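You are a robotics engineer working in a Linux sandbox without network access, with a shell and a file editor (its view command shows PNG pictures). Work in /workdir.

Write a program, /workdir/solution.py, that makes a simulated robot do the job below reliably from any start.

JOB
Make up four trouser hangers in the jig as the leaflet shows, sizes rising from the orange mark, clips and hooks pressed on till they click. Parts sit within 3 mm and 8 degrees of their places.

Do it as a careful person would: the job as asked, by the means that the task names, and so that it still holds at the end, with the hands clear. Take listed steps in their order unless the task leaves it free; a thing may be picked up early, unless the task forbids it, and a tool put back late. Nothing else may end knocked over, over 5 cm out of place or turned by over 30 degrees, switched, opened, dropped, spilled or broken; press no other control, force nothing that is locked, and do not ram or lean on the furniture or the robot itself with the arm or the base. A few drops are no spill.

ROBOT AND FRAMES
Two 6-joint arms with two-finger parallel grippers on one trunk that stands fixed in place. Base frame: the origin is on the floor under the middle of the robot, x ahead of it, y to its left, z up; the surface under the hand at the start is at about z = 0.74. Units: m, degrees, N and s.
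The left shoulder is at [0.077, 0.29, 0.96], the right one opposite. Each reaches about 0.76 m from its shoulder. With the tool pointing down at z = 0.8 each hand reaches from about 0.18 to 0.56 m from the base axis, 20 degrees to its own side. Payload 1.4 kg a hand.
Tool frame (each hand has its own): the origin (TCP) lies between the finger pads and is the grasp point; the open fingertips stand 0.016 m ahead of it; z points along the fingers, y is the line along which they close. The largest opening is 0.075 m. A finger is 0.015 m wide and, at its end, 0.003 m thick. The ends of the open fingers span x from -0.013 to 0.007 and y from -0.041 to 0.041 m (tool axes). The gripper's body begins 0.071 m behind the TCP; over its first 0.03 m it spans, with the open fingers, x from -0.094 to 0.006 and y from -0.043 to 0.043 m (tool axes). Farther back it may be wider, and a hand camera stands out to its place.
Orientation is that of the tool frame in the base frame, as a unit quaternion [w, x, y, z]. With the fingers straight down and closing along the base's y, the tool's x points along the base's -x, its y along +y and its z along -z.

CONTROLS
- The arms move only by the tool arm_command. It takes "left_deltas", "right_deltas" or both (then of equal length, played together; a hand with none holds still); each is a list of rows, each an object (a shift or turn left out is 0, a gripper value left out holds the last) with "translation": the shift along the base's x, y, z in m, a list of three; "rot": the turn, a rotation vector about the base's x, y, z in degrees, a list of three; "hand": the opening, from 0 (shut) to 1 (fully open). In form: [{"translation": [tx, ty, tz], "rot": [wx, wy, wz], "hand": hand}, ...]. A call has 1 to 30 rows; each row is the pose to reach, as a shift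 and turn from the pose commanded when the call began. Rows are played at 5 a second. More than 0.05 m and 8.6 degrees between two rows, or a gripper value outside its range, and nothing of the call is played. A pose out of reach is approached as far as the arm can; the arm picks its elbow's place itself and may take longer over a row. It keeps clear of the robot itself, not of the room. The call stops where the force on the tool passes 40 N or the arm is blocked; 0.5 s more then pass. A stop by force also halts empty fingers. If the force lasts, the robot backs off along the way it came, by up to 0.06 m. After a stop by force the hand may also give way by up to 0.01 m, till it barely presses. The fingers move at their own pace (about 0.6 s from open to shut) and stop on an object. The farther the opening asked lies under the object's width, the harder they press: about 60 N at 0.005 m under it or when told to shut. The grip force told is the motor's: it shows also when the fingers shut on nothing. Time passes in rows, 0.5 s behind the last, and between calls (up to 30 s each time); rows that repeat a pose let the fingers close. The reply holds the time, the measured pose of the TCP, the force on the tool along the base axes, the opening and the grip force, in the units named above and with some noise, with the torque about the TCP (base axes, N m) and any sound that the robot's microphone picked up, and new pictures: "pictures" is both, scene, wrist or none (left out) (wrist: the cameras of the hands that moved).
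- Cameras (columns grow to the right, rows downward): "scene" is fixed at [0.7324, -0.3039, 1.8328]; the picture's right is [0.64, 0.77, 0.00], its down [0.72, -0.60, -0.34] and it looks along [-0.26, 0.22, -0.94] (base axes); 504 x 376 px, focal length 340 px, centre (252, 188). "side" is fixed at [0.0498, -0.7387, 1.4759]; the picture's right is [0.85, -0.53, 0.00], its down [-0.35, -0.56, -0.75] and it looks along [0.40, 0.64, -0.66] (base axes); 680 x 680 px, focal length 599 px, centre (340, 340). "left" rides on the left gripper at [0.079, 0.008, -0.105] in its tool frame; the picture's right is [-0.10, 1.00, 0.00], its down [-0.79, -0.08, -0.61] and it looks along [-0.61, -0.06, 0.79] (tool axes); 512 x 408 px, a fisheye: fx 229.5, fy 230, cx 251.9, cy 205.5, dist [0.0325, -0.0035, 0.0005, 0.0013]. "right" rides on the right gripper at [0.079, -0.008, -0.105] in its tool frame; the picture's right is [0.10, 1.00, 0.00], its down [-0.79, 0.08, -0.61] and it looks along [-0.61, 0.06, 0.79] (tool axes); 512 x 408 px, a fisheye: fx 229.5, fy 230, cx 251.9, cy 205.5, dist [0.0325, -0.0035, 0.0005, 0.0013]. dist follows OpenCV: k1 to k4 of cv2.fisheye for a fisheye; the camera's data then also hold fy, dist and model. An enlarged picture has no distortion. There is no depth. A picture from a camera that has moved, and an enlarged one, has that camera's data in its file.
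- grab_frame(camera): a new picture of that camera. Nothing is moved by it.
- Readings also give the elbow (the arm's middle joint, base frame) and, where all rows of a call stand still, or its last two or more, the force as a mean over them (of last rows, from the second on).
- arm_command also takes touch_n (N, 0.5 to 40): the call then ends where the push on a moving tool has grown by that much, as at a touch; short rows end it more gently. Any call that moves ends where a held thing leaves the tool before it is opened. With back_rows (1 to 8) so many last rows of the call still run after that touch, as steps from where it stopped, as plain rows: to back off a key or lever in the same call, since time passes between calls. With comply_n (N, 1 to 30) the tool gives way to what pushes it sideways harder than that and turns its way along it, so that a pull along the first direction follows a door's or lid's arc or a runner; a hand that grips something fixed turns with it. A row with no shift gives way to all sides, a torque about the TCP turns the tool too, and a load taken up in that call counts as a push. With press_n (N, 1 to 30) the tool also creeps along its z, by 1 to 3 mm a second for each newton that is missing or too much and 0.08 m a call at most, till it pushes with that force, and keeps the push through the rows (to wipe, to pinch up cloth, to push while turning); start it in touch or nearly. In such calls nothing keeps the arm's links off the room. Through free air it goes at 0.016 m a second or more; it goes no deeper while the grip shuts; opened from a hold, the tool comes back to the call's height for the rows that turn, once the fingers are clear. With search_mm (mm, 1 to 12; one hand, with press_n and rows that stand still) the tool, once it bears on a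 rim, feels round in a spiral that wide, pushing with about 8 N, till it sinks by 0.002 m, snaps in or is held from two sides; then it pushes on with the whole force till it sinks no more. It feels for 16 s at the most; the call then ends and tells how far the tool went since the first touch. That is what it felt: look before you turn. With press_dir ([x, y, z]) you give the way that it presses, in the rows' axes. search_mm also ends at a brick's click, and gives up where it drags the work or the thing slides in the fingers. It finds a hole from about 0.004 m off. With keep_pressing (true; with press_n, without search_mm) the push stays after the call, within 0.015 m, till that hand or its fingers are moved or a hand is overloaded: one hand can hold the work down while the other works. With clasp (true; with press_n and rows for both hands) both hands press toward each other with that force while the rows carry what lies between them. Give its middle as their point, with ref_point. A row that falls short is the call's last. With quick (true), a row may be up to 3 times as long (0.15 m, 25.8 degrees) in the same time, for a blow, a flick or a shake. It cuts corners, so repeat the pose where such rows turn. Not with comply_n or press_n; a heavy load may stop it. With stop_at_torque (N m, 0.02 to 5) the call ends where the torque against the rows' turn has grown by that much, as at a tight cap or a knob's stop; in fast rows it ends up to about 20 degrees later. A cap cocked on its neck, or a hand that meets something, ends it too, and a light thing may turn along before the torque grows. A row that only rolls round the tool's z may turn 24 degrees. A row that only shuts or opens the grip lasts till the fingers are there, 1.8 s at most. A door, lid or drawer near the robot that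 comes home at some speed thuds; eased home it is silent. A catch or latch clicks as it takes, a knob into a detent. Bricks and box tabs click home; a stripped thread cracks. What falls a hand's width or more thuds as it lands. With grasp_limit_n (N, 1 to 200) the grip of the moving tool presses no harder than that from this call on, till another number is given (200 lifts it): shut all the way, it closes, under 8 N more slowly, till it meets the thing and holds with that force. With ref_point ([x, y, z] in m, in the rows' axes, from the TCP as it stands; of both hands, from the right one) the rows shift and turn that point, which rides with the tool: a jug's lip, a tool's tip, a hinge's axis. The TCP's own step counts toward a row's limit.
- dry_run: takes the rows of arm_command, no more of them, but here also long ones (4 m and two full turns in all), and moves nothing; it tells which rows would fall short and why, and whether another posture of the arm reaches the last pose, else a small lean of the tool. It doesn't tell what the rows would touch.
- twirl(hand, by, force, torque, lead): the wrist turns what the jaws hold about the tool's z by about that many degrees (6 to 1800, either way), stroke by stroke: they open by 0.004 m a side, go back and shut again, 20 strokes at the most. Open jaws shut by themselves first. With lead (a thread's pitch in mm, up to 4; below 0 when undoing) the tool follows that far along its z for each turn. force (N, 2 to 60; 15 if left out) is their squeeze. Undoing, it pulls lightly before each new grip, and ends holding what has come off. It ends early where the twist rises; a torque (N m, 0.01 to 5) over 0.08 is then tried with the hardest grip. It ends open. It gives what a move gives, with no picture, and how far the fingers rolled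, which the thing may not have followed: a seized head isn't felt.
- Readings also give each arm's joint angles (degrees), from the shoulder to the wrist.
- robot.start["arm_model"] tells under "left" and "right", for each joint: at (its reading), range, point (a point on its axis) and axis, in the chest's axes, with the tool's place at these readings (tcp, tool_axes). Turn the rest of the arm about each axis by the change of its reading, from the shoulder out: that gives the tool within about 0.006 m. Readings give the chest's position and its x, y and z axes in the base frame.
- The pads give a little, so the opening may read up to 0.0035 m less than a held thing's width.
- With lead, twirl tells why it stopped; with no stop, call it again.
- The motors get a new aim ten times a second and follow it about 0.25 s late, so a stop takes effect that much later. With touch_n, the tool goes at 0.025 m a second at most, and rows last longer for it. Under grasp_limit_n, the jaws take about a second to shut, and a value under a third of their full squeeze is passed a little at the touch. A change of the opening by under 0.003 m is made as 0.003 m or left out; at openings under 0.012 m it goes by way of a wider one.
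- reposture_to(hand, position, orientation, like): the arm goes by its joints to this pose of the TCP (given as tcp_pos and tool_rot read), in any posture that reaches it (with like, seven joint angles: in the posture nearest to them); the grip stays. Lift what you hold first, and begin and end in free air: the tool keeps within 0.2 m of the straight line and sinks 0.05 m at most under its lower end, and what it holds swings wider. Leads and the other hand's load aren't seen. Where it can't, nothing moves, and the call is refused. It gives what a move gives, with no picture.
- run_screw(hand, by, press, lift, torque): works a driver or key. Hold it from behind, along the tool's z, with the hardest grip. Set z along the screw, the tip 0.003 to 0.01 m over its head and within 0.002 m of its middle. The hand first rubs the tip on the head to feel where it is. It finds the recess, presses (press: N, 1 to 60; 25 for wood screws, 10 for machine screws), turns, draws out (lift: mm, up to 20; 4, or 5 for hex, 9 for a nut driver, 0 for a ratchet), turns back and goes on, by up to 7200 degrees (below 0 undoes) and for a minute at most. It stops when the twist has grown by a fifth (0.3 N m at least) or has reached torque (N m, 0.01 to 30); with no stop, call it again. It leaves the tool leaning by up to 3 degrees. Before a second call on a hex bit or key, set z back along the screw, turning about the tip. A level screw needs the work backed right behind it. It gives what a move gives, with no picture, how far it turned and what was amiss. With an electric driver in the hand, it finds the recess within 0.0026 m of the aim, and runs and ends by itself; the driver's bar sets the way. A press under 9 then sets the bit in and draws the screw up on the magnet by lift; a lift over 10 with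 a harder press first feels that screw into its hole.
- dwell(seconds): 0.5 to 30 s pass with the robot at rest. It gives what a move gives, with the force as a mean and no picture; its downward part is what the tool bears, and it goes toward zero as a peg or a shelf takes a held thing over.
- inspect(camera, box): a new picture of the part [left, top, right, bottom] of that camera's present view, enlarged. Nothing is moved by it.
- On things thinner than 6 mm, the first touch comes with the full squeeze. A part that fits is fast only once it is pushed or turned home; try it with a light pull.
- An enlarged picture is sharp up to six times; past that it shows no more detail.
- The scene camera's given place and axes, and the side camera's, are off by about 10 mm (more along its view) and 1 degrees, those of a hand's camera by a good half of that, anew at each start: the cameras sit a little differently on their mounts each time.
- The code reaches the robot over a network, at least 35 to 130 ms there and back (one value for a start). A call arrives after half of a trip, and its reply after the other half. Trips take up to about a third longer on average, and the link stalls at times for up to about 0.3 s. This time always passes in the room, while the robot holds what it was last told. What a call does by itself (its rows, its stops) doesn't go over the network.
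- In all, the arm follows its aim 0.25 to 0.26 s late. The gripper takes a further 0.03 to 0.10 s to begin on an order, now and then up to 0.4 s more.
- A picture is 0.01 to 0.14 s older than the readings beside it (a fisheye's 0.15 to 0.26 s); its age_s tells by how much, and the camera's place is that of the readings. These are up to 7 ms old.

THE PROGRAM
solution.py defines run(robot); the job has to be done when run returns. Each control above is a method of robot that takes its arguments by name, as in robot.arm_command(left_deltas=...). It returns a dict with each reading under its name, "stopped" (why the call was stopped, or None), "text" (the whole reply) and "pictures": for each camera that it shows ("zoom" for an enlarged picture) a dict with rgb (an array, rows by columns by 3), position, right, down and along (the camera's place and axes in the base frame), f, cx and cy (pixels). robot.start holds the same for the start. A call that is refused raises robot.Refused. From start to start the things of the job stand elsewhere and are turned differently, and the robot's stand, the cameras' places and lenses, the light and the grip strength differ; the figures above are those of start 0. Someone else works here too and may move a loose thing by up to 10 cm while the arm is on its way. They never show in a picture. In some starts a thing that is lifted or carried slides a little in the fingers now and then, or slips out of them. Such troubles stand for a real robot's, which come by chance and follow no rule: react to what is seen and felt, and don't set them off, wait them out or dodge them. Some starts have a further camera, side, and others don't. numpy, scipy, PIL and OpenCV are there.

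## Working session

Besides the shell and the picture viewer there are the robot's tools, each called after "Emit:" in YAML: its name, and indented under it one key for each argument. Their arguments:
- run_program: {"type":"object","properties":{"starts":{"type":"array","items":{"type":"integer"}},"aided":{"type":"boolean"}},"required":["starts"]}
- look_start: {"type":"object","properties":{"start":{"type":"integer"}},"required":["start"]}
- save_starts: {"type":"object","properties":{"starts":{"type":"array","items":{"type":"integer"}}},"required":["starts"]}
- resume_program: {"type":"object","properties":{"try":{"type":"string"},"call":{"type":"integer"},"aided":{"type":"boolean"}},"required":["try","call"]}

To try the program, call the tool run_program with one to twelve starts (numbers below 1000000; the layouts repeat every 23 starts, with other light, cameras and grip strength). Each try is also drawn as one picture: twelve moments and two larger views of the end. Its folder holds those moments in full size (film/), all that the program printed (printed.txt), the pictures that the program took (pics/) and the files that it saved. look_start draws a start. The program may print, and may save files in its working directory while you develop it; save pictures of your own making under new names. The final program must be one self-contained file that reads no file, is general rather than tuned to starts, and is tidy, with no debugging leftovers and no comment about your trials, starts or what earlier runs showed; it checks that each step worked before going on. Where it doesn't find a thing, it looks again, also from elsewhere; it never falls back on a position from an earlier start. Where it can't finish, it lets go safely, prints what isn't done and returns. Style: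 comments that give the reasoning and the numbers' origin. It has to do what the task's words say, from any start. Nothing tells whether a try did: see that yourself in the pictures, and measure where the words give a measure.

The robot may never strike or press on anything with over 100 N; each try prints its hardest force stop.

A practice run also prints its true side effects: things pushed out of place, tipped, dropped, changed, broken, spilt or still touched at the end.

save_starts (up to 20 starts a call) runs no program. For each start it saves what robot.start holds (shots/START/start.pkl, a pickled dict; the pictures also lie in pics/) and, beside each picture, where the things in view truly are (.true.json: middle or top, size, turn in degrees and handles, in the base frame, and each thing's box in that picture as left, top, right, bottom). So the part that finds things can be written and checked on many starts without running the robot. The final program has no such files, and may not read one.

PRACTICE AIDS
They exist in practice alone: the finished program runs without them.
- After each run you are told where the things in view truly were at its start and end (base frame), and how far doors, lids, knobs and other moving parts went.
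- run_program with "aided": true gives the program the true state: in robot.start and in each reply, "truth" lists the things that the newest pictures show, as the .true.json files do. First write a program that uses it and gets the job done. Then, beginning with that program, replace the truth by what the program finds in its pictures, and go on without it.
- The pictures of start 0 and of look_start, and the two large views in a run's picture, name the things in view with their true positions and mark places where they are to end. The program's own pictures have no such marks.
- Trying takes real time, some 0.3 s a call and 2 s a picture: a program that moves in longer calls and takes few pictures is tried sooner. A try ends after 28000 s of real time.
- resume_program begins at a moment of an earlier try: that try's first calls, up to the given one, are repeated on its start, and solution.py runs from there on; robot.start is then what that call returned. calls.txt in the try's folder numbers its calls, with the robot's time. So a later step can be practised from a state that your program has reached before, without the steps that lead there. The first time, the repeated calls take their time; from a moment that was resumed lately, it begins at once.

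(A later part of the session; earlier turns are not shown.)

Emit:
run_program:
  starts: [2,3,4,5,6,7,8,9,10,11,12]
  aided: true

```text
start 2: the program ran to its end; ended at 16 s after 29 calls; force stops 0; side effects: none; picture: runs/012_start2/film.png
truly, at the start (base frame, m): hanger bar middle [0.385, 0.305, 0.768], turned -90.0 degrees; yellow size marker middle [0.54, -0.278, 0.757], turned 50.0 degrees; hanger bar middle [0.719, 0.244, 0.75], turned 86.0 degrees; green size marker middle [0.528, -0.323, 0.757], turned -86.0 degrees; hanger bar middle [0.489, 0.305, 0.768], turned -90.0 degrees; blue size marker middle [0.36, -0.192, 0.757], turned 8.0 degrees; hanger bar middle [0.541, 0.305, 0.768], turned -90.0 degrees; red size marker middle [0.641, -0.205, 0.757], turned 115.0 degrees; trouser clip middle [0.364, -0.051, 0.758], turned 99.0 degrees; trouser clip middle [0.683, -0.083, 0.757], turned 81.0 degrees; swivel hook middle [0.68, 0.424, 0.751], turned -62.0 degrees; trouser clip middle [0.339, -0.302, 0.757], turned -107.0 degrees; trouser clip middle [0.628, -0.296, 0.758], turned -54.0 degrees; swivel hook middle [0.421, 0.322, 0.755], turned 16.0 degrees; trouser clip middle [0.54, -0.176, 0.758], turned -112.0 degrees; trouser clip middle [0.351, -0.377, 0.758], turned 104.0 degrees
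truly, at the end (base frame, m): hanger bar middle [0.385, 0.305, 0.768], turned -90.0 degrees; yellow size marker middle [0.54, -0.278, 0.757], turned 50.0 degrees; hanger bar middle [0.719, 0.244, 0.75], turned 86.0 degrees; green size marker middle [0.528, -0.323, 0.757], turned -86.0 degrees; hanger bar middle [0.489, 0.305, 0.768], turned -90.0 degrees; blue size marker middle [0.36, -0.192, 0.757], turned 8.0 degrees; hanger bar middle [0.541, 0.305, 0.768], turned -90.0 degrees; red size marker middle [0.641, -0.205, 0.757], turned 115.0 degrees; trouser clip middle [0.364, -0.051, 0.758], turned 99.0 degrees; trouser clip middle [0.683, -0.083, 0.757], turned 81.0 degrees; swivel hook middle [0.68, 0.424, 0.751], turned -62.0 degrees; trouser clip middle [0.339, -0.302, 0.757], turned -107.0 degrees; trouser clip middle [0.628, -0.296, 0.758], turned -54.0 degrees; swivel hook middle [0.421, 0.322, 0.755], turned 16.0 degrees; trouser clip middle [0.54, -0.176, 0.758], turned -112.0 degrees; trouser clip middle [0.351, -0.377, 0.758], turned 104.0 degrees

start 3: the program ran to its end; ended at 20 s after 26 calls; force stops 0; side effects: none; picture: runs/012_start3/film.png
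truly, at the start (base frame, m): hanger bar middle [0.285, 0.355, 0.768], turned -90.0 degrees; yellow size marker middle [0.252, -0.088, 0.757], turned 90.0 degrees; hanger bar middle [0.337, 0.355, 0.768], turned -90.0 degrees; green size marker middle [0.284, 0.024, 0.757], turned 126.0 degrees; hanger bar middle [0.389, 0.355, 0.768], turned -90.0 degrees; blue size marker middle [0.553, -0.202, 0.757], turned -155.0 degrees; hanger bar middle [0.466, 0.436, 0.768], turned -91.0 degrees; red size marker middle [0.318, -0.224, 0.757], turned -140.0 degrees; trouser clip middle [0.436, -0.149, 0.758], turned 133.0 degrees; trouser clip middle [0.252, -0.331, 0.758], turned -143.0 degrees; swivel hook middle [0.549, 0.414, 0.755], turned 58.0 degrees; trouser clip middle [0.277, 0.137, 0.758], turned -92.0 degrees; trouser clip middle [0.356, -0.094, 0.758], turned 73.0 degrees; swivel hook middle [0.579, 0.334, 0.752], turned 133.0 degrees; trouser clip middle [0.546, -0.15, 0.758], turned 89.0 degrees; trouser clip middle [0.231, -0.238, 0.755], turned 127.0 degrees
truly, at the end (base frame, m): hanger bar middle [0.285, 0.355, 0.768], turned -90.0 degrees; yellow size marker middle [0.252, -0.088, 0.757], turned 90.0 degrees; hanger bar middle [0.337, 0.355, 0.768], turned -90.0 degrees; green size marker middle [0.284, 0.024, 0.757], turned 126.0 degrees; hanger bar middle [0.389, 0.355, 0.768], turned -90.0 degrees; blue size marker middle [0.553, -0.202, 0.757], turned -155.0 degrees; hanger bar middle [0.466, 0.436, 0.768], turned -91.0 degrees; red size marker middle [0.318, -0.224, 0.757], turned -140.0 degrees; trouser clip middle [0.436, -0.149, 0.758], turned 133.0 degrees; trouser clip middle [0.252, -0.331, 0.758], turned -143.0 degrees; swivel hook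 middle [0.549, 0.414, 0.755], turned 58.0 degrees; trouser clip middle [0.277, 0.137, 0.758], turned -92.0 degrees; trouser clip middle [0.356, -0.094, 0.758], turned 73.0 degrees; swivel hook middle [0.579, 0.334, 0.752], turned 133.0 degrees; trouser clip middle [0.546, -0.15, 0.758], turned 89.0 degrees; trouser clip middle [0.231, -0.238, 0.755], turned 127.0 degrees

start 4: the program ran to its end; ended at 17 s after 31 calls; force stops 0; side effects: none; picture: runs/012_start4/film.png
truly, at the start (base frame, m): hanger bar middle [0.254, 0.186, 0.75], turned 78.0 degrees; yellow size marker middle [0.431, -0.326, 0.757], turned 54.0 degrees; hanger bar middle [0.387, 0.255, 0.768], turned -90.0 degrees; green size marker middle [0.443, -0.21, 0.757], turned -117.0 degrees; hanger bar middle [0.439, 0.255, 0.768], turned -90.0 degrees; blue size marker middle [0.321, -0.221, 0.757], turned -115.0 degrees; hanger bar middle [0.491, 0.255, 0.768], turned -90.0 degrees; red size marker middle [0.324, -0.276, 0.757], turned -162.0 degrees; trouser clip middle [0.473, -0.336, 0.758], turned 97.0 degrees; trouser clip middle [0.598, -0.374, 0.758], turned 171.0 degrees; swivel hook middle [0.64, 0.317, 0.749], turned -11.0 degrees; trouser clip middle [0.322, -0.407, 0.758], turned 161.0 degrees; trouser clip middle [0.414, -0.254, 0.758], turned -111.0 degrees; swivel hook middle [0.343, 0.34, 0.756], turned -47.0 degrees; trouser clip middle [0.524, -0.389, 0.758], turned -18.0 degrees; trouser clip middle [0.586, -0.278, 0.758], turned 10.0 degrees
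truly, at the end (base frame, m): hanger bar middle [0.254, 0.186, 0.75], turned 78.0 degrees; yellow size marker middle [0.431, -0.326, 0.757], turned 54.0 degrees; hanger bar middle [0.387, 0.255, 0.768], turned -90.0 degrees; green size marker middle [0.443, -0.21, 0.757], turned -117.0 degrees; hanger bar middle [0.439, 0.255, 0.768], turned -90.0 degrees; blue size marker middle [0.321, -0.221, 0.757], turned -115.0 degrees; hanger bar middle [0.491, 0.255, 0.768], turned -90.0 degrees; red size marker middle [0.324, -0.276, 0.757], turned -162.0 degrees; trouser clip middle [0.473, -0.336, 0.758], turned 97.0 degrees; trouser clip middle [0.598, -0.374, 0.758], turned 171.0 degrees; swivel hook middle [0.64, 0.317, 0.749], turned -11.0 degrees; trouser clip middle [0.322, -0.407, 0.758], turned 161.0 degrees; trouser clip middle [0.414, -0.254, 0.758], turned -111.0 degrees; swivel hook middle [0.343, 0.34, 0.756], turned -47.0 degrees; trouser clip middle [0.524, -0.389, 0.758], turned -18.0 degrees; trouser clip middle [0.586, -0.278, 0.758], turned 10.0 degrees

start 5: the program ran to its end; ended at 18 s after 30 calls; force stops 0; side effects: none; picture: runs/012_start5/film.png
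truly, at the start (base frame, m): hanger bar middle [0.235, 0.205, 0.768], turned -90.0 degrees; yellow size marker middle [0.3, -0.44, 0.757], turned 36.0 degrees; hanger bar middle [0.287, 0.205, 0.768], turned -90.0 degrees; green size marker middle [0.549, -0.453, 0.75], turned -92.0 degrees; hanger bar middle [0.192, 0.187, 0.768], turned -86.0 degrees; blue size marker middle [0.195, -0.415, 0.757], turned 1.0 degrees; hanger bar middle [0.391, 0.205, 0.768], turned -90.0 degrees; red size marker middle [0.362, -0.39, 0.757], turned 73.0 degrees; trouser clip middle [0.437, -0.274, 0.758], turned -121.0 degrees; trouser clip middle [0.345, -0.451, 0.758], turned 42.0 degrees; swivel hook middle [0.341, 0.303, 0.755], turned -158.0 degrees; trouser clip middle [0.442, -0.309, 0.758], turned 59.0 degrees; trouser clip middle [0.224, -0.113, 0.758], turned 38.0 degrees; swivel hook middle [0.489, 0.315, 0.755], turned -59.0 degrees; trouser clip middle [0.237, -0.199, 0.758], turned -34.0 degrees; trouser clip middle [0.544, -0.278, 0.755], turned -66.0 degrees
truly, at the end (base frame, m): hanger bar middle [0.235, 0.205, 0.768], turned -90.0 degrees; yellow size marker middle [0.3, -0.44, 0.757], turned 36.0 degrees; hanger bar middle [0.287, 0.205, 0.768], turned -90.0 degrees; green size marker middle [0.549, -0.453, 0.75], turned -92.0 degrees; hanger bar middle [0.192, 0.187, 0.768], turned -86.0 degrees; blue size marker middle [0.195, -0.415, 0.757], turned 1.0 degrees; hanger bar middle [0.391, 0.205, 0.768], turned -90.0 degrees; red size marker middle [0.362, -0.39, 0.757], turned 73.0 degrees; trouser clip middle [0.437, -0.274, 0.758], turned -121.0 degrees; trouser clip middle [0.345, -0.451, 0.758], turned 42.0 degrees; swivel hook middle [0.341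, 0.303, 0.755], turned -158.0 degrees; trouser clip middle [0.442, -0.309, 0.758], turned 59.0 degrees; trouser clip middle [0.224, -0.113, 0.758], turned 38.0 degrees; swivel hook middle [0.489, 0.315, 0.755], turned -59.0 degrees; trouser clip middle [0.237, -0.199, 0.758], turned -34.0 degrees; trouser clip middle [0.544, -0.278, 0.755], turned -66.0 degrees

start 6: the program ran to its end; ended at 20 s after 26 calls; force stops 0; side effects: none; picture: runs/012_start6/film.png
truly, at the start (base frame, m): hanger bar middle [0.285, 0.255, 0.768], turned -90.0 degrees; yellow size marker middle [0.259, -0.343, 0.757], turned -11.0 degrees; hanger bar middle [0.23, 0.255, 0.759], turned 90.0 degrees; green size marker middle [0.262, -0.072, 0.757], turned 76.0 degrees; hanger bar middle [0.389, 0.255, 0.768], turned -90.0 degrees; blue size marker middle [0.347, -0.453, 0.757], turned 135.0 degrees; hanger bar middle [0.441, 0.255, 0.768], turned -90.0 degrees; red size marker middle [0.357, -0.24, 0.757], turned 67.0 degrees; trouser clip middle [0.332, -0.295, 0.758], turned 157.0 degrees; trouser clip middle [0.261, 0.049, 0.758], turned -109.0 degrees; swivel hook middle [0.478, 0.133, 0.755], turned -50.0 degrees; trouser clip middle [0.223, -0.285, 0.753], turned -169.0 degrees; trouser clip middle [0.231, -0.418, 0.755], turned 133.0 degrees; swivel hook middle [0.586, 0.141, 0.749], turned -164.0 degrees; trouser clip middle [0.447, -0.311, 0.758], turned -170.0 degrees; trouser clip middle [0.404, -0.236, 0.758], turned 132.0 degrees
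truly, at the end (base frame, m): hanger bar middle [0.285, 0.255, 0.768], turned -90.0 degrees; yellow size marker middle [0.259, -0.343, 0.757], turned -11.0 degrees; hanger bar middle [0.23, 0.255, 0.759], turned 90.0 degrees; green size marker middle [0.262, -0.072, 0.757], turned 76.0 degrees; hanger bar middle [0.389, 0.255, 0.768], turned -90.0 degrees; blue size marker middle [0.347, -0.453, 0.757], turned 135.0 degrees; hanger bar middle [0.441, 0.255, 0.768], turned -90.0 degrees; red size marker middle [0.357, -0.24, 0.757], turned 67.0 degrees; trouser clip middle [0.332, -0.295, 0.758], turned 157.0 degrees; trouser clip middle [0.261, 0.049, 0.758], turned -109.0 degrees; swivel hook middle [0.478, 0.133, 0.755], turned -50.0 degrees; trouser clip middle [0.223, -0.285, 0.753], turned -169.0 degrees; trouser clip middle [0.231, -0.418, 0.755], turned 133.0 degrees; swivel hook middle [0.586, 0.141, 0.749], turned -164.0 degrees; trouser clip middle [0.447, -0.311, 0.758], turned -170.0 degrees; trouser clip middle [0.404, -0.236, 0.758], turned 132.0 degrees

start 7: the program ran to its end; ended at 19 s after 30 calls; force stops 0; side effects: none; picture: runs/012_start7/film.png
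truly, at the start (base frame, m): hanger bar middle [0.235, 0.205, 0.768], turned -90.0 degrees; yellow size marker middle [0.468, -0.387, 0.757], turned -118.0 degrees; hanger bar middle [0.287, 0.205, 0.768], turned -90.0 degrees; green size marker middle [0.401, -0.275, 0.757], turned -13.0 degrees; hanger bar middle [0.339, 0.205, 0.768], turned -90.0 degrees; blue size marker middle [0.522, -0.361, 0.757], turned 99.0 degrees; hanger bar middle [0.391, 0.205, 0.768], turned -90.0 degrees; red size marker middle [0.196, -0.283, 0.757], turned 154.0 degrees; trouser clip middle [0.198, -0.052, 0.757], turned -82.0 degrees; trouser clip middle [0.181, -0.355, 0.755], turned -41.0 degrees; swivel hook middle [0.53, -0.011, 0.752], turned 41.0 degrees; trouser clip middle [0.54, -0.172, 0.755], turned -45.0 degrees; trouser clip middle [0.43, -0.488, 0.758], turned -59.0 degrees; swivel hook middle [0.538, 0.288, 0.749], turned -33.0 degrees; trouser clip middle [0.324, -0.493, 0.758], turned 54.0 degrees; trouser clip middle [0.547, -0.258, 0.749], turned 172.0 degrees
truly, at the end (base frame, m): hanger bar middle [0.235, 0.205, 0.768], turned -90.0 degrees; yellow size marker middle [0.468, -0.387, 0.757], turned -118.0 degrees; hanger bar middle [0.287, 0.205, 0.768], turned -90.0 degrees; green size marker middle [0.401, -0.275, 0.757], turned -13.0 degrees; hanger bar middle [0.339, 0.205, 0.768], turned -90.0 degrees; blue size marker middle [0.522, -0.361, 0.757], turned 99.0 degrees; hanger bar middle [0.391, 0.205, 0.768], turned -90.0 degrees; red size marker middle [0.196, -0.283, 0.757], turned 154.0 degrees; trouser clip middle [0.198, -0.052, 0.757], turned -82.0 degrees; trouser clip middle [0.181, -0.355, 0.755], turned -41.0 degrees; swivel hook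 middle [0.53, -0.011, 0.752], turned 41.0 degrees; trouser clip middle [0.54, -0.172, 0.755], turned -45.0 degrees; trouser clip middle [0.43, -0.488, 0.758], turned -59.0 degrees; swivel hook middle [0.538, 0.288, 0.749], turned -33.0 degrees; trouser clip middle [0.324, -0.493, 0.758], turned 54.0 degrees; trouser clip middle [0.547, -0.258, 0.749], turned 172.0 degrees

start 8: the program ran to its end; ended at 17 s after 27 calls; force stops 0; side effects: none; picture: runs/012_start8/film.png
truly, at the start (base frame, m): hanger bar middle [0.335, 0.355, 0.768], turned -90.0 degrees; yellow size marker middle [0.27, -0.334, 0.75], turned -78.0 degrees; hanger bar middle [0.3, 0.346, 0.768], turned 91.0 degrees; green size marker middle [0.539, -0.375, 0.753], turned -131.0 degrees; hanger bar middle [0.439, 0.355, 0.768], turned -90.0 degrees; blue size marker middle [0.502, -0.153, 0.757], turned -179.0 degrees; hanger bar middle [0.525, 0.376, 0.768], turned -95.0 degrees; red size marker middle [0.609, -0.315, 0.757], turned -158.0 degrees; trouser clip middle [0.325, 0.165, 0.758], turned 60.0 degrees; trouser clip middle [0.501, -0.092, 0.758], turned 130.0 degrees; swivel hook middle [0.638, 0.35, 0.75], turned -106.0 degrees; trouser clip middle [0.445, -0.245, 0.758], turned 5.0 degrees; trouser clip middle [0.288, -0.035, 0.757], turned -94.0 degrees; swivel hook middle [0.61, 0.266, 0.755], turned 0.0 degrees; trouser clip middle [0.522, -0.296, 0.758], turned -82.0 degrees; trouser clip middle [0.611, -0.148, 0.758], turned 178.0 degrees
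truly, at the end (base frame, m): hanger bar middle [0.335, 0.355, 0.768], turned -90.0 degrees; yellow size marker middle [0.27, -0.334, 0.75], turned -78.0 degrees; hanger bar middle [0.3, 0.346, 0.768], turned 91.0 degrees; green size marker middle [0.539, -0.375, 0.753], turned -131.0 degrees; hanger bar middle [0.439, 0.355, 0.768], turned -90.0 degrees; blue size marker middle [0.502, -0.153, 0.757], turned -179.0 degrees; hanger bar middle [0.525, 0.376, 0.768], turned -95.0 degrees; red size marker middle [0.609, -0.315, 0.757], turned -158.0 degrees; trouser clip middle [0.325, 0.165, 0.758], turned 60.0 degrees; trouser clip middle [0.501, -0.092, 0.758], turned 130.0 degrees; swivel hook middle [0.638, 0.35, 0.75], turned -106.0 degrees; trouser clip middle [0.445, -0.245, 0.758], turned 5.0 degrees; trouser clip middle [0.288, -0.035, 0.757], turned -94.0 degrees; swivel hook middle [0.61, 0.266, 0.755], turned 0.0 degrees; trouser clip middle [0.522, -0.296, 0.758], turned -82.0 degrees; trouser clip middle [0.611, -0.148, 0.758], turned 178.0 degrees

start 9: the program ran to its end; ended at 18 s after 27 calls; force stops 0; side effects: none; picture: runs/012_start9/film.png
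truly, at the start (base frame, m): hanger bar middle [0.235, 0.305, 0.768], turned -90.0 degrees; yellow size marker middle [0.406, -0.2, 0.757], turned -110.0 degrees; hanger bar middle [0.287, 0.305, 0.768], turned -90.0 degrees; green size marker middle [0.518, -0.383, 0.757], turned 39.0 degrees; hanger bar middle [0.339, 0.305, 0.768], turned -90.0 degrees; blue size marker middle [0.55, -0.31, 0.75], turned 84.0 degrees; hanger bar middle [0.391, 0.305, 0.768], turned -90.0 degrees; red size marker middle [0.524, 0.013, 0.757], turned -133.0 degrees; trouser clip middle [0.297, -0.314, 0.758], turned 157.0 degrees; trouser clip middle [0.179, -0.006, 0.754], turned 161.0 degrees; swivel hook middle [0.502, 0.386, 0.755], turned 171.0 degrees; trouser clip middle [0.403, -0.356, 0.758], turned -2.0 degrees; trouser clip middle [0.211, -0.13, 0.758], turned -167.0 degrees; swivel hook middle [0.444, 0.334, 0.755], turned -150.0 degrees; trouser clip middle [0.506, -0.2, 0.758], turned -92.0 degrees; trouser clip middle [0.371, -0.265, 0.758], turned 20.0 degrees
truly, at the end (base frame, m): hanger bar middle [0.235, 0.305, 0.768], turned -90.0 degrees; yellow size marker middle [0.406, -0.2, 0.757], turned -110.0 degrees; hanger bar middle [0.287, 0.305, 0.768], turned -90.0 degrees; green size marker middle [0.518, -0.383, 0.757], turned 39.0 degrees; hanger bar middle [0.339, 0.305, 0.768], turned -90.0 degrees; blue size marker middle [0.55, -0.31, 0.75], turned 84.0 degrees; hanger bar middle [0.391, 0.305, 0.768], turned -90.0 degrees; red size marker middle [0.524, 0.013, 0.757], turned -133.0 degrees; trouser clip middle [0.297, -0.314, 0.758], turned 157.0 degrees; trouser clip middle [0.179, -0.006, 0.754], turned 161.0 degrees; swivel hook middle [0.502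, 0.386, 0.755], turned 171.0 degrees; trouser clip middle [0.403, -0.356, 0.758], turned -2.0 degrees; trouser clip middle [0.211, -0.13, 0.758], turned -167.0 degrees; swivel hook middle [0.444, 0.334, 0.755], turned -150.0 degrees; trouser clip middle [0.506, -0.2, 0.758], turned -92.0 degrees; trouser clip middle [0.371, -0.265, 0.758], turned 20.0 degrees

start 10: the program ran to its end; ended at 18 s after 29 calls; force stops 0; side effects: none; picture: runs/012_start10/film.png
truly, at the start (base frame, m): hanger bar middle [0.294, 0.245, 0.768], turned 76.0 degrees; yellow size marker middle [0.279, -0.098, 0.752], turned 25.0 degrees; hanger bar middle [0.627, 0.309, 0.768], turned 83.0 degrees; green size marker middle [0.332, -0.11, 0.757], turned 35.0 degrees; hanger bar middle [0.439, 0.305, 0.768], turned -90.0 degrees; blue size marker middle [0.533, -0.307, 0.757], turned -120.0 degrees; hanger bar middle [0.491, 0.305, 0.768], turned -90.0 degrees; red size marker middle [0.35, -0.262, 0.757], turned -88.0 degrees; trouser clip middle [0.493, -0.232, 0.758], turned 121.0 degrees; trouser clip middle [0.289, -0.162, 0.757], turned -59.0 degrees; swivel hook middle [0.548, 0.222, 0.755], turned -78.0 degrees; trouser clip middle [0.462, -0.397, 0.758], turned 30.0 degrees; trouser clip middle [0.294, -0.045, 0.758], turned -160.0 degrees; swivel hook middle [0.64, -0.002, 0.752], turned 103.0 degrees; trouser clip middle [0.403, -0.406, 0.757], turned 23.0 degrees; trouser clip middle [0.459, -0.307, 0.758], turned -86.0 degrees
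truly, at the end (base frame, m): hanger bar middle [0.294, 0.245, 0.768], turned 76.0 degrees; yellow size marker middle [0.279, -0.098, 0.752], turned 25.0 degrees; hanger bar middle [0.627, 0.309, 0.768], turned 83.0 degrees; green size marker middle [0.332, -0.11, 0.757], turned 35.0 degrees; hanger bar middle [0.439, 0.305, 0.768], turned -90.0 degrees; blue size marker middle [0.533, -0.307, 0.757], turned -120.0 degrees; hanger bar middle [0.491, 0.305, 0.768], turned -90.0 degrees; red size marker middle [0.35, -0.262, 0.757], turned -88.0 degrees; trouser clip middle [0.493, -0.232, 0.758], turned 121.0 degrees; trouser clip middle [0.289, -0.162, 0.757], turned -59.0 degrees; swivel hook middle [0.548, 0.222, 0.755], turned -78.0 degrees; trouser clip middle [0.462, -0.397, 0.758], turned 30.0 degrees; trouser clip middle [0.294, -0.045, 0.758], turned -160.0 degrees; swivel hook middle [0.64, -0.002, 0.752], turned 103.0 degrees; trouser clip middle [0.403, -0.406, 0.757], turned 23.0 degrees; trouser clip middle [0.459, -0.307, 0.758], turned -86.0 degrees

start 11: the program ran to its end; ended at 17 s after 29 calls; force stops 0; side effects: none; picture: runs/012_start11/film.png
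truly, at the start (base frame, m): hanger bar middle [0.285, 0.305, 0.768], turned -90.0 degrees; yellow size marker middle [0.437, -0.391, 0.757], turned 5.0 degrees; hanger bar middle [0.337, 0.305, 0.768], turned -90.0 degrees; green size marker middle [0.576, -0.042, 0.757], turned -105.0 degrees; hanger bar middle [0.389, 0.305, 0.768], turned -90.0 degrees; blue size marker middle [0.341, -0.282, 0.757], turned 177.0 degrees; hanger bar middle [0.441, 0.305, 0.768], turned -90.0 degrees; red size marker middle [0.529, -0.217, 0.757], turned -122.0 degrees; trouser clip middle [0.28, -0.045, 0.758], turned -144.0 degrees; trouser clip middle [0.272, -0.149, 0.758], turned 88.0 degrees; swivel hook middle [0.575, 0.269, 0.751], turned -148.0 degrees; trouser clip middle [0.262, -0.289, 0.758], turned -179.0 degrees; trouser clip middle [0.415, -0.161, 0.758], turned -165.0 degrees; swivel hook middle [0.229, 0.288, 0.749], turned 133.0 degrees; trouser clip middle [0.404, -0.273, 0.758], turned 121.0 degrees; trouser clip middle [0.527, -0.382, 0.758], turned 106.0 degrees
truly, at the end (base frame, m): hanger bar middle [0.285, 0.305, 0.768], turned -90.0 degrees; yellow size marker middle [0.437, -0.391, 0.757], turned 5.0 degrees; hanger bar middle [0.337, 0.305, 0.768], turned -90.0 degrees; green size marker middle [0.576, -0.042, 0.757], turned -105.0 degrees; hanger bar middle [0.389, 0.305, 0.768], turned -90.0 degrees; blue size marker middle [0.341, -0.282, 0.757], turned 177.0 degrees; hanger bar middle [0.441, 0.305, 0.768], turned -90.0 degrees; red size marker middle [0.529, -0.217, 0.757], turned -122.0 degrees; trouser clip middle [0.28, -0.045, 0.758], turned -144.0 degrees; trouser clip middle [0.272, -0.149, 0.758], turned 88.0 degrees; swivel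 hook middle [0.575, 0.269, 0.751], turned -148.0 degrees; trouser clip middle [0.262, -0.289, 0.758], turned -179.0 degrees; trouser clip middle [0.415, -0.161, 0.758], turned -165.0 degrees; swivel hook middle [0.229, 0.288, 0.749], turned 133.0 degrees; trouser clip middle [0.404, -0.273, 0.758], turned 121.0 degrees; trouser clip middle [0.527, -0.382, 0.758], turned 106.0 degrees

start 12: the program ran to its end; ended at 16 s after 27 calls; force stops 0; side effects: none; picture: runs/012_start12/film.png
truly, at the start (base frame, m): hanger bar middle [0.335, 0.355, 0.768], turned -90.0 degrees; yellow size marker middle [0.609, -0.341, 0.757], turned -119.0 degrees; hanger bar middle [0.387, 0.355, 0.768], turned -90.0 degrees; green size marker middle [0.361, -0.1, 0.757], turned 106.0 degrees; hanger bar middle [0.439, 0.355, 0.768], turned -90.0 degrees; blue size marker middle [0.566, -0.341, 0.757], turned -169.0 degrees; hanger bar middle [0.64, 0.234, 0.759], turned -90.0 degrees; red size marker middle [0.46, -0.239, 0.757], turned 108.0 degrees; trouser clip middle [0.286, -0.121, 0.756], turned -73.0 degrees; trouser clip middle [0.407, -0.361, 0.758], turned -93.0 degrees; swivel hook middle [0.565, 0.24, 0.755], turned -95.0 degrees; trouser clip middle [0.622, -0.096, 0.758], turned 175.0 degrees; trouser clip middle [0.379, -0.246, 0.758], turned 85.0 degrees; swivel hook middle [0.581, 0.464, 0.755], turned -32.0 degrees; trouser clip middle [0.574, -0.194, 0.758], turned -20.0 degrees; trouser clip middle [0.48, -0.348, 0.758], turned 143.0 degrees
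truly, at the end (base frame, m): hanger bar middle [0.335, 0.355, 0.768], turned -90.0 degrees; yellow size marker middle [0.609, -0.341, 0.757], turned -119.0 degrees; hanger bar middle [0.387, 0.355, 0.768], turned -90.0 degrees; green size marker middle [0.361, -0.1, 0.757], turned 106.0 degrees; hanger bar middle [0.439, 0.355, 0.768], turned -90.0 degrees; blue size marker middle [0.566, -0.341, 0.757], turned -169.0 degrees; hanger bar middle [0.64, 0.234, 0.759], turned -90.0 degrees; red size marker middle [0.46, -0.239, 0.757], turned 108.0 degrees; trouser clip middle [0.286, -0.121, 0.756], turned -73.0 degrees; trouser clip middle [0.407, -0.361, 0.758], turned -93.0 degrees; swivel hook middle [0.565, 0.24, 0.755], turned -95.0 degrees; trouser clip middle [0.622, -0.096, 0.758], turned 175.0 degrees; trouser clip middle [0.379, -0.246, 0.758], turned 85.0 degrees; swivel hook middle [0.581, 0.464, 0.755], turned -32.0 degrees; trouser clip middle [0.574, -0.194, 0.758], turned -20.0 degrees; trouser clip middle [0.48, -0.348, 0.758], turned 143.0 degrees
```

Emit:
run_program:
  starts: [13,14,15,16,17,18,19,20,21,22]
  aided: true

```text
start 13: the program ran to its end; ended at 16 s after 29 calls; force stops 0; side effects: none; picture: runs/013_start13/film.png
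truly, at the start (base frame, m): hanger bar middle [0.385, 0.305, 0.768], turned -90.0 degrees; yellow size marker middle [0.516, -0.346, 0.757], turned 127.0 degrees; hanger bar middle [0.437, 0.305, 0.768], turned -90.0 degrees; green size marker middle [0.534, -0.292, 0.757], turned 31.0 degrees; hanger bar middle [0.489, 0.305, 0.768], turned -90.0 degrees; blue size marker middle [0.651, -0.273, 0.757], turned 176.0 degrees; hanger bar middle [0.303, 0.113, 0.75], turned 86.0 degrees; red size marker middle [0.549, -0.188, 0.757], turned 7.0 degrees; trouser clip middle [0.546, -0.253, 0.758], turned 7.0 degrees; trouser clip middle [0.494, -0.149, 0.758], turned 170.0 degrees; swivel hook middle [0.686, 0.433, 0.75], turned 34.0 degrees; trouser clip middle [0.361, -0.038, 0.758], turned -37.0 degrees; trouser clip middle [0.671, -0.404, 0.757], turned 114.0 degrees; swivel hook middle [0.659, 0.363, 0.755], turned -110.0 degrees; trouser clip middle [0.359, -0.266, 0.758], turned -29.0 degrees; trouser clip middle [0.345, -0.381, 0.757], turned -100.0 degrees
truly, at the end (base frame, m): hanger bar middle [0.385, 0.305, 0.768], turned -90.0 degrees; yellow size marker middle [0.516, -0.346, 0.757], turned 127.0 degrees; hanger bar middle [0.437, 0.305, 0.768], turned -90.0 degrees; green size marker middle [0.534, -0.292, 0.757], turned 31.0 degrees; hanger bar middle [0.489, 0.305, 0.768], turned -90.0 degrees; blue size marker middle [0.651, -0.273, 0.757], turned 176.0 degrees; hanger bar middle [0.303, 0.113, 0.75], turned 86.0 degrees; red size marker middle [0.549, -0.188, 0.757], turned 7.0 degrees; trouser clip middle [0.546, -0.253, 0.758], turned 7.0 degrees; trouser clip middle [0.494, -0.149, 0.758], turned 170.0 degrees; swivel hook middle [0.686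, 0.433, 0.75], turned 34.0 degrees; trouser clip middle [0.361, -0.038, 0.758], turned -37.0 degrees; trouser clip middle [0.671, -0.404, 0.757], turned 114.0 degrees; swivel hook middle [0.659, 0.363, 0.755], turned -110.0 degrees; trouser clip middle [0.359, -0.266, 0.758], turned -29.0 degrees; trouser clip middle [0.345, -0.381, 0.757], turned -100.0 degrees

start 14: the program ran to its end; ended at 19 s after 29 calls; force stops 0; side effects: none; picture: runs/013_start14/film.png
truly, at the start (base frame, m): hanger bar middle [0.295, 0.236, 0.768], turned 92.0 degrees; yellow size marker middle [0.5, -0.293, 0.757], turned -53.0 degrees; hanger bar middle [0.387, 0.305, 0.768], turned -90.0 degrees; green size marker middle [0.476, -0.244, 0.757], turned -45.0 degrees; hanger bar middle [0.439, 0.305, 0.768], turned -90.0 degrees; blue size marker middle [0.387, -0.233, 0.757], turned -32.0 degrees; hanger bar middle [0.491, 0.305, 0.768], turned -90.0 degrees; red size marker middle [0.402, -0.179, 0.757], turned 52.0 degrees; trouser clip middle [0.62, -0.243, 0.758], turned -80.0 degrees; trouser clip middle [0.316, -0.065, 0.758], turned 27.0 degrees; swivel hook middle [0.568, 0.429, 0.754], turned -127.0 degrees; trouser clip middle [0.618, -0.174, 0.758], turned -10.0 degrees; trouser clip middle [0.596, -0.369, 0.758], turned -91.0 degrees; swivel hook middle [0.581, 0.371, 0.755], turned -60.0 degrees; trouser clip middle [0.513, -0.175, 0.758], turned -47.0 degrees; trouser clip middle [0.275, -0.118, 0.754], turned 41.0 degrees
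truly, at the end (base frame, m): hanger bar middle [0.295, 0.236, 0.768], turned 92.0 degrees; yellow size marker middle [0.5, -0.293, 0.757], turned -53.0 degrees; hanger bar middle [0.387, 0.305, 0.768], turned -90.0 degrees; green size marker middle [0.476, -0.244, 0.757], turned -45.0 degrees; hanger bar middle [0.439, 0.305, 0.768], turned -90.0 degrees; blue size marker middle [0.387, -0.233, 0.757], turned -32.0 degrees; hanger bar middle [0.491, 0.305, 0.768], turned -90.0 degrees; red size marker middle [0.402, -0.179, 0.757], turned 52.0 degrees; trouser clip middle [0.62, -0.243, 0.758], turned -80.0 degrees; trouser clip middle [0.316, -0.065, 0.758], turned 27.0 degrees; swivel hook middle [0.568, 0.429, 0.754], turned -127.0 degrees; trouser clip middle [0.618, -0.174, 0.758], turned -10.0 degrees; trouser clip middle [0.596, -0.369, 0.758], turned -91.0 degrees; swivel hook middle [0.581, 0.371, 0.755], turned -60.0 degrees; trouser clip middle [0.513, -0.175, 0.758], turned -47.0 degrees; trouser clip middle [0.275, -0.118, 0.754], turned 41.0 degrees

start 15: the program ran to its end; ended at 16 s after 27 calls; force stops 0; side effects: none; picture: runs/013_start15/film.png
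truly, at the start (base frame, m): hanger bar middle [0.254, 0.147, 0.75], turned 77.0 degrees; yellow size marker middle [0.382, -0.497, 0.757], turned 89.0 degrees; hanger bar middle [0.387, 0.205, 0.768], turned -90.0 degrees; green size marker middle [0.62, -0.32, 0.757], turned 81.0 degrees; hanger bar middle [0.439, 0.205, 0.768], turned -90.0 degrees; blue size marker middle [0.4, -0.385, 0.757], turned -48.0 degrees; hanger bar middle [0.491, 0.205, 0.768], turned -90.0 degrees; red size marker middle [0.64, -0.265, 0.753], turned 168.0 degrees; trouser clip middle [0.366, -0.329, 0.758], turned -5.0 degrees; trouser clip middle [0.295, -0.289, 0.758], turned -15.0 degrees; swivel hook middle [0.343, 0.134, 0.758], turned 139.0 degrees; trouser clip middle [0.488, -0.484, 0.758], turned 145.0 degrees; trouser clip middle [0.325, -0.128, 0.758], turned 97.0 degrees; swivel hook middle [0.623, 0.34, 0.752], turned 164.0 degrees; trouser clip middle [0.498, -0.305, 0.758], turned -37.0 degrees; trouser clip middle [0.326, -0.25, 0.758], turned 7.0 degrees
truly, at the end (base frame, m): hanger bar middle [0.254, 0.147, 0.75], turned 77.0 degrees; yellow size marker middle [0.382, -0.497, 0.757], turned 89.0 degrees; hanger bar middle [0.387, 0.205, 0.768], turned -90.0 degrees; green size marker middle [0.62, -0.32, 0.757], turned 81.0 degrees; hanger bar middle [0.439, 0.205, 0.768], turned -90.0 degrees; blue size marker middle [0.4, -0.385, 0.757], turned -48.0 degrees; hanger bar middle [0.491, 0.205, 0.768], turned -90.0 degrees; red size marker middle [0.64, -0.265, 0.753], turned 168.0 degrees; trouser clip middle [0.366, -0.329, 0.758], turned -5.0 degrees; trouser clip middle [0.295, -0.289, 0.758], turned -15.0 degrees; swivel hook middle [0.343, 0.134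, 0.758], turned 139.0 degrees; trouser clip middle [0.488, -0.484, 0.758], turned 145.0 degrees; trouser clip middle [0.325, -0.128, 0.758], turned 97.0 degrees; swivel hook middle [0.623, 0.34, 0.752], turned 164.0 degrees; trouser clip middle [0.498, -0.305, 0.758], turned -37.0 degrees; trouser clip middle [0.326, -0.25, 0.758], turned 7.0 degrees

start 16: the program ran to its end; ended at 16 s after 31 calls; force stops 0; side effects: none; picture: runs/013_start16/film.png
truly, at the start (base frame, m): hanger bar middle [0.266, 0.266, 0.768], turned 96.0 degrees; yellow size marker middle [0.327, -0.195, 0.757], turned -99.0 degrees; hanger bar middle [0.599, 0.315, 0.75], turned 88.0 degrees; green size marker middle [0.579, -0.154, 0.757], turned 112.0 degrees; hanger bar middle [0.389, 0.305, 0.768], turned -90.0 degrees; blue size marker middle [0.546, -0.236, 0.757], turned 34.0 degrees; hanger bar middle [0.441, 0.305, 0.768], turned -90.0 degrees; red size marker middle [0.454, -0.158, 0.757], turned -164.0 degrees; trouser clip middle [0.433, -0.213, 0.758], turned 67.0 degrees; trouser clip middle [0.271, -0.047, 0.758], turned -91.0 degrees; swivel hook middle [0.333, 0.199, 0.755], turned -51.0 degrees; trouser clip middle [0.427, -0.336, 0.758], turned 104.0 degrees; trouser clip middle [0.292, -0.411, 0.757], turned 171.0 degrees; swivel hook middle [0.521, 0.177, 0.755], turned -102.0 degrees; trouser clip middle [0.529, -0.368, 0.758], turned 125.0 degrees; trouser clip middle [0.223, -0.103, 0.753], turned 106.0 degrees
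truly, at the end (base frame, m): hanger bar middle [0.266, 0.266, 0.768], turned 96.0 degrees; yellow size marker middle [0.327, -0.195, 0.757], turned -99.0 degrees; hanger bar middle [0.599, 0.315, 0.75], turned 88.0 degrees; green size marker middle [0.579, -0.154, 0.757], turned 112.0 degrees; hanger bar middle [0.389, 0.305, 0.768], turned -90.0 degrees; blue size marker middle [0.546, -0.236, 0.757], turned 34.0 degrees; hanger bar middle [0.441, 0.305, 0.768], turned -90.0 degrees; red size marker middle [0.454, -0.158, 0.757], turned -164.0 degrees; trouser clip middle [0.433, -0.213, 0.758], turned 67.0 degrees; trouser clip middle [0.271, -0.047, 0.758], turned -91.0 degrees; swivel hook middle [0.333, 0.199, 0.755], turned -51.0 degrees; trouser clip middle [0.427, -0.336, 0.758], turned 104.0 degrees; trouser clip middle [0.292, -0.411, 0.757], turned 171.0 degrees; swivel hook middle [0.521, 0.177, 0.755], turned -102.0 degrees; trouser clip middle [0.529, -0.368, 0.758], turned 125.0 degrees; trouser clip middle [0.223, -0.103, 0.753], turned 106.0 degrees

start 17: the program ran to its end; ended at 16 s after 29 calls; force stops 0; side effects: none; picture: runs/013_start17/film.png
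truly, at the start (base frame, m): hanger bar middle [0.335, 0.305, 0.768], turned -90.0 degrees; yellow size marker middle [0.337, -0.383, 0.757], turned 120.0 degrees; hanger bar middle [0.387, 0.305, 0.768], turned -90.0 degrees; green size marker middle [0.361, -0.324, 0.757], turned 98.0 degrees; hanger bar middle [0.439, 0.305, 0.768], turned -90.0 degrees; blue size marker middle [0.419, -0.139, 0.757], turned 1.0 degrees; hanger bar middle [0.5, 0.288, 0.769], turned -81.0 degrees; red size marker middle [0.381, -0.159, 0.757], turned -112.0 degrees; trouser clip middle [0.588, -0.264, 0.758], turned 93.0 degrees; trouser clip middle [0.625, -0.094, 0.758], turned -164.0 degrees; swivel hook middle [0.594, 0.426, 0.754], turned 87.0 degrees; trouser clip middle [0.441, -0.264, 0.758], turned -99.0 degrees; trouser clip middle [0.315, -0.012, 0.758], turned -23.0 degrees; swivel hook middle [0.635, 0.238, 0.753], turned 159.0 degrees; trouser clip middle [0.387, -0.257, 0.758], turned -50.0 degrees; trouser clip middle [0.582, -0.212, 0.758], turned 82.0 degrees
truly, at the end (base frame, m): hanger bar middle [0.335, 0.305, 0.768], turned -90.0 degrees; yellow size marker middle [0.337, -0.383, 0.757], turned 120.0 degrees; hanger bar middle [0.387, 0.305, 0.768], turned -90.0 degrees; green size marker middle [0.361, -0.324, 0.757], turned 98.0 degrees; hanger bar middle [0.439, 0.305, 0.768], turned -90.0 degrees; blue size marker middle [0.419, -0.139, 0.757], turned 1.0 degrees; hanger bar middle [0.5, 0.288, 0.769], turned -81.0 degrees; red size marker middle [0.381, -0.159, 0.757], turned -112.0 degrees; trouser clip middle [0.588, -0.264, 0.758], turned 93.0 degrees; trouser clip middle [0.625, -0.094, 0.758], turned -164.0 degrees; swivel hook middle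 [0.594, 0.426, 0.754], turned 87.0 degrees; trouser clip middle [0.441, -0.264, 0.758], turned -99.0 degrees; trouser clip middle [0.315, -0.012, 0.758], turned -23.0 degrees; swivel hook middle [0.635, 0.238, 0.753], turned 159.0 degrees; trouser clip middle [0.387, -0.257, 0.758], turned -50.0 degrees; trouser clip middle [0.582, -0.212, 0.758], turned 82.0 degrees

start 18: the program ran to its end; ended at 16 s after 28 calls; force stops 0; side effects: none; picture: runs/013_start18/film.png
truly, at the start (base frame, m): hanger bar middle [0.335, 0.305, 0.768], turned -90.0 degrees; yellow size marker middle [0.572, -0.368, 0.757], turned -74.0 degrees; hanger bar middle [0.387, 0.305, 0.768], turned -90.0 degrees; green size marker middle [0.307, -0.274, 0.757], turned -125.0 degrees; hanger bar middle [0.246, 0.266, 0.75], turned 90.0 degrees; blue size marker middle [0.606, -0.299, 0.757], turned 12.0 degrees; hanger bar middle [0.491, 0.305, 0.768], turned -90.0 degrees; red size marker middle [0.368, -0.401, 0.757], turned 141.0 degrees; trouser clip middle [0.549, -0.206, 0.758], turned -69.0 degrees; trouser clip middle [0.293, 0.108, 0.757], turned -109.0 degrees; swivel hook middle [0.445, 0.235, 0.755], turned -47.0 degrees; trouser clip middle [0.306, -0.225, 0.758], turned 85.0 degrees; trouser clip middle [0.365, -0.334, 0.758], turned 79.0 degrees; swivel hook middle [0.613, 0.253, 0.755], turned -32.0 degrees; trouser clip middle [0.608, -0.142, 0.758], turned -7.0 degrees; trouser clip middle [0.33, -0.088, 0.758], turned -137.0 degrees
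truly, at the end (base frame, m): hanger bar middle [0.335, 0.305, 0.768], turned -90.0 degrees; yellow size marker middle [0.572, -0.368, 0.757], turned -74.0 degrees; hanger bar middle [0.387, 0.305, 0.768], turned -90.0 degrees; green size marker middle [0.307, -0.274, 0.757], turned -125.0 degrees; hanger bar middle [0.246, 0.266, 0.75], turned 90.0 degrees; blue size marker middle [0.606, -0.299, 0.757], turned 12.0 degrees; hanger bar middle [0.491, 0.305, 0.768], turned -90.0 degrees; red size marker middle [0.368, -0.401, 0.757], turned 141.0 degrees; trouser clip middle [0.549, -0.206, 0.758], turned -69.0 degrees; trouser clip middle [0.293, 0.108, 0.757], turned -109.0 degrees; swivel hook middle [0.445, 0.235, 0.755], turned -47.0 degrees; trouser clip middle [0.306, -0.225, 0.758], turned 85.0 degrees; trouser clip middle [0.365, -0.334, 0.758], turned 79.0 degrees; swivel hook middle [0.613, 0.253, 0.755], turned -32.0 degrees; trouser clip middle [0.608, -0.142, 0.758], turned -7.0 degrees; trouser clip middle [0.33, -0.088, 0.758], turned -137.0 degrees

start 19: the program ran to its end; ended at 19 s after 27 calls; force stops 0; side effects: none; picture: runs/013_start19/film.png
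truly, at the start (base frame, m): hanger bar middle [0.285, 0.305, 0.768], turned -90.0 degrees; yellow size marker middle [0.424, -0.354, 0.757], turned 95.0 degrees; hanger bar middle [0.198, 0.384, 0.75], turned 94.0 degrees; green size marker middle [0.489, -0.348, 0.757], turned 16.0 degrees; hanger bar middle [0.389, 0.305, 0.768], turned -90.0 degrees; blue size marker middle [0.57, -0.295, 0.757], turned 88.0 degrees; hanger bar middle [0.441, 0.305, 0.768], turned -90.0 degrees; red size marker middle [0.429, -0.21, 0.757], turned -19.0 degrees; trouser clip middle [0.259, -0.27, 0.758], turned -177.0 degrees; trouser clip middle [0.571, -0.186, 0.758], turned -135.0 degrees; swivel hook middle [0.506, 0.419, 0.755], turned 136.0 degrees; trouser clip middle [0.247, -0.027, 0.758], turned -168.0 degrees; trouser clip middle [0.509, -0.245, 0.758], turned 162.0 degrees; swivel hook middle [0.587, 0.279, 0.75], turned -140.0 degrees; trouser clip middle [0.4, -0.144, 0.758], turned -96.0 degrees; trouser clip middle [0.492, -0.189, 0.758], turned -78.0 degrees
truly, at the end (base frame, m): hanger bar middle [0.285, 0.305, 0.768], turned -90.0 degrees; yellow size marker middle [0.424, -0.354, 0.757], turned 95.0 degrees; hanger bar middle [0.198, 0.384, 0.75], turned 94.0 degrees; green size marker middle [0.489, -0.348, 0.757], turned 16.0 degrees; hanger bar middle [0.389, 0.305, 0.768], turned -90.0 degrees; blue size marker middle [0.57, -0.295, 0.757], turned 88.0 degrees; hanger bar middle [0.441, 0.305, 0.768], turned -90.0 degrees; red size marker middle [0.429, -0.21, 0.757], turned -19.0 degrees; trouser clip middle [0.259, -0.27, 0.758], turned -177.0 degrees; trouser clip middle [0.571, -0.186, 0.758], turned -135.0 degrees; swivel hook middle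 [0.506, 0.419, 0.755], turned 136.0 degrees; trouser clip middle [0.247, -0.027, 0.758], turned -168.0 degrees; trouser clip middle [0.509, -0.245, 0.758], turned 162.0 degrees; swivel hook middle [0.587, 0.279, 0.75], turned -140.0 degrees; trouser clip middle [0.4, -0.144, 0.758], turned -96.0 degrees; trouser clip middle [0.492, -0.189, 0.758], turned -78.0 degrees

start 20: the program ran to its end; ended at 17 s after 29 calls; force stops 0; side effects: none; picture: runs/013_start20/film.png
truly, at the start (base frame, m): hanger bar middle [0.33, 0.159, 0.759], turned -88.0 degrees; yellow size marker middle [0.556, -0.296, 0.757], turned -35.0 degrees; hanger bar middle [0.437, 0.255, 0.768], turned -90.0 degrees; green size marker middle [0.703, -0.033, 0.75], turned 91.0 degrees; hanger bar middle [0.489, 0.255, 0.768], turned -90.0 degrees; blue size marker middle [0.548, -0.475, 0.752], turned -116.0 degrees; hanger bar middle [0.541, 0.255, 0.768], turned -90.0 degrees; red size marker middle [0.655, -0.463, 0.757], turned 169.0 degrees; trouser clip middle [0.364, -0.012, 0.758], turned -49.0 degrees; trouser clip middle [0.629, -0.202, 0.758], turned -31.0 degrees; swivel hook middle [0.673, 0.194, 0.754], turned -152.0 degrees; trouser clip middle [0.552, -0.204, 0.758], turned -60.0 degrees; trouser clip middle [0.566, -0.384, 0.758], turned 7.0 degrees; swivel hook middle [0.581, 0.201, 0.755], turned 147.0 degrees; trouser clip middle [0.499, -0.215, 0.758], turned -138.0 degrees; trouser clip middle [0.374, -0.107, 0.758], turned -177.0 degrees
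truly, at the end (base frame, m): hanger bar middle [0.33, 0.159, 0.759], turned -88.0 degrees; yellow size marker middle [0.556, -0.296, 0.757], turned -35.0 degrees; hanger bar middle [0.437, 0.255, 0.768], turned -90.0 degrees; green size marker middle [0.703, -0.033, 0.75], turned 91.0 degrees; hanger bar middle [0.489, 0.255, 0.768], turned -90.0 degrees; blue size marker middle [0.548, -0.475, 0.752], turned -116.0 degrees; hanger bar middle [0.541, 0.255, 0.768], turned -90.0 degrees; red size marker middle [0.655, -0.463, 0.757], turned 169.0 degrees; trouser clip middle [0.364, -0.012, 0.758], turned -49.0 degrees; trouser clip middle [0.629, -0.202, 0.758], turned -31.0 degrees; swivel hook middle [0.673, 0.194, 0.754], turned -152.0 degrees; trouser clip middle [0.552, -0.204, 0.758], turned -60.0 degrees; trouser clip middle [0.566, -0.384, 0.758], turned 7.0 degrees; swivel hook middle [0.581, 0.201, 0.755], turned 147.0 degrees; trouser clip middle [0.499, -0.215, 0.758], turned -138.0 degrees; trouser clip middle [0.374, -0.107, 0.758], turned -177.0 degrees

start 21: the program ran to its end; ended at 19 s after 29 calls; force stops 0; side effects: none; picture: runs/013_start21/film.png
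truly, at the start (base frame, m): hanger bar middle [0.335, 0.255, 0.768], turned -90.0 degrees; yellow size marker middle [0.566, -0.323, 0.757], turned -68.0 degrees; hanger bar middle [0.387, 0.255, 0.768], turned -90.0 degrees; green size marker middle [0.471, -0.474, 0.753], turned -39.0 degrees; hanger bar middle [0.439, 0.255, 0.768], turned -90.0 degrees; blue size marker middle [0.305, -0.304, 0.757], turned -164.0 degrees; hanger bar middle [0.491, 0.255, 0.768], turned -90.0 degrees; red size marker middle [0.628, -0.07, 0.757], turned 101.0 degrees; trouser clip middle [0.487, -0.395, 0.758], turned 163.0 degrees; trouser clip middle [0.37, -0.193, 0.758], turned -119.0 degrees; swivel hook middle [0.641, 0.346, 0.75], turned -143.0 degrees; trouser clip middle [0.399, -0.243, 0.758], turned 29.0 degrees; trouser clip middle [0.344, -0.387, 0.758], turned -83.0 degrees; swivel hook middle [0.608, 0.286, 0.755], turned 34.0 degrees; trouser clip middle [0.306, -0.366, 0.757], turned -78.0 degrees; trouser clip middle [0.502, -0.305, 0.758], turned -142.0 degrees
truly, at the end (base frame, m): hanger bar middle [0.335, 0.255, 0.768], turned -90.0 degrees; yellow size marker middle [0.566, -0.323, 0.757], turned -68.0 degrees; hanger bar middle [0.387, 0.255, 0.768], turned -90.0 degrees; green size marker middle [0.471, -0.474, 0.753], turned -39.0 degrees; hanger bar middle [0.439, 0.255, 0.768], turned -90.0 degrees; blue size marker middle [0.305, -0.304, 0.757], turned -164.0 degrees; hanger bar middle [0.491, 0.255, 0.768], turned -90.0 degrees; red size marker middle [0.628, -0.07, 0.757], turned 101.0 degrees; trouser clip middle [0.487, -0.395, 0.758], turned 163.0 degrees; trouser clip middle [0.37, -0.193, 0.758], turned -119.0 degrees; swivel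 hook middle [0.641, 0.346, 0.75], turned -143.0 degrees; trouser clip middle [0.399, -0.243, 0.758], turned 29.0 degrees; trouser clip middle [0.344, -0.387, 0.758], turned -83.0 degrees; swivel hook middle [0.608, 0.286, 0.755], turned 34.0 degrees; trouser clip middle [0.306, -0.366, 0.757], turned -78.0 degrees; trouser clip middle [0.502, -0.305, 0.758], turned -142.0 degrees

start 22: the program ran to its end; ended at 17 s after 28 calls; force stops 0; side effects: none; picture: runs/013_start22/film.png
truly, at the start (base frame, m): hanger bar middle [0.291, 0.314, 0.768], turned 93.0 degrees; yellow size marker middle [0.629, -0.045, 0.757], turned -179.0 degrees; hanger bar middle [0.387, 0.255, 0.768], turned -90.0 degrees; green size marker middle [0.498, -0.284, 0.757], turned 92.0 degrees; hanger bar middle [0.439, 0.255, 0.768], turned -90.0 degrees; blue size marker middle [0.548, -0.475, 0.753], turned 146.0 degrees; hanger bar middle [0.526, 0.334, 0.768], turned 84.0 degrees; red size marker middle [0.601, -0.276, 0.757], turned -25.0 degrees; trouser clip middle [0.331, -0.19, 0.758], turned 71.0 degrees; trouser clip middle [0.316, -0.039, 0.758], turned 164.0 degrees; swivel hook middle [0.555, 0.181, 0.755], turned -48.0 degrees; trouser clip middle [0.481, -0.361, 0.758], turned 19.0 degrees; trouser clip middle [0.505, -0.214, 0.758], turned 35.0 degrees; swivel hook middle [0.492, 0.141, 0.755], turned 12.0 degrees; trouser clip middle [0.283, -0.402, 0.756], turned 45.0 degrees; trouser clip middle [0.627, -0.402, 0.757], turned 93.0 degrees
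truly, at the end (base frame, m): hanger bar middle [0.291, 0.314, 0.768], turned 93.0 degrees; yellow size marker middle [0.629, -0.045, 0.757], turned -179.0 degrees; hanger bar middle [0.387, 0.255, 0.768], turned -90.0 degrees; green size marker middle [0.498, -0.284, 0.757], turned 92.0 degrees; hanger bar middle [0.439, 0.255, 0.768], turned -90.0 degrees; blue size marker middle [0.548, -0.475, 0.753], turned 146.0 degrees; hanger bar middle [0.526, 0.334, 0.768], turned 84.0 degrees; red size marker middle [0.601, -0.276, 0.757], turned -25.0 degrees; trouser clip middle [0.331, -0.19, 0.758], turned 71.0 degrees; trouser clip middle [0.316, -0.039, 0.758], turned 164.0 degrees; swivel hook middle [0.555, 0.181, 0.755], turned -48.0 degrees; trouser clip middle [0.481, -0.361, 0.758], turned 19.0 degrees; trouser clip middle [0.505, -0.214, 0.758], turned 35.0 degrees; swivel hook middle [0.492, 0.141, 0.755], turned 12.0 degrees; trouser clip middle [0.283, -0.402, 0.756], turned 45.0 degrees; trouser clip middle [0.627, -0.402, 0.757], turned 93.0 degrees
```

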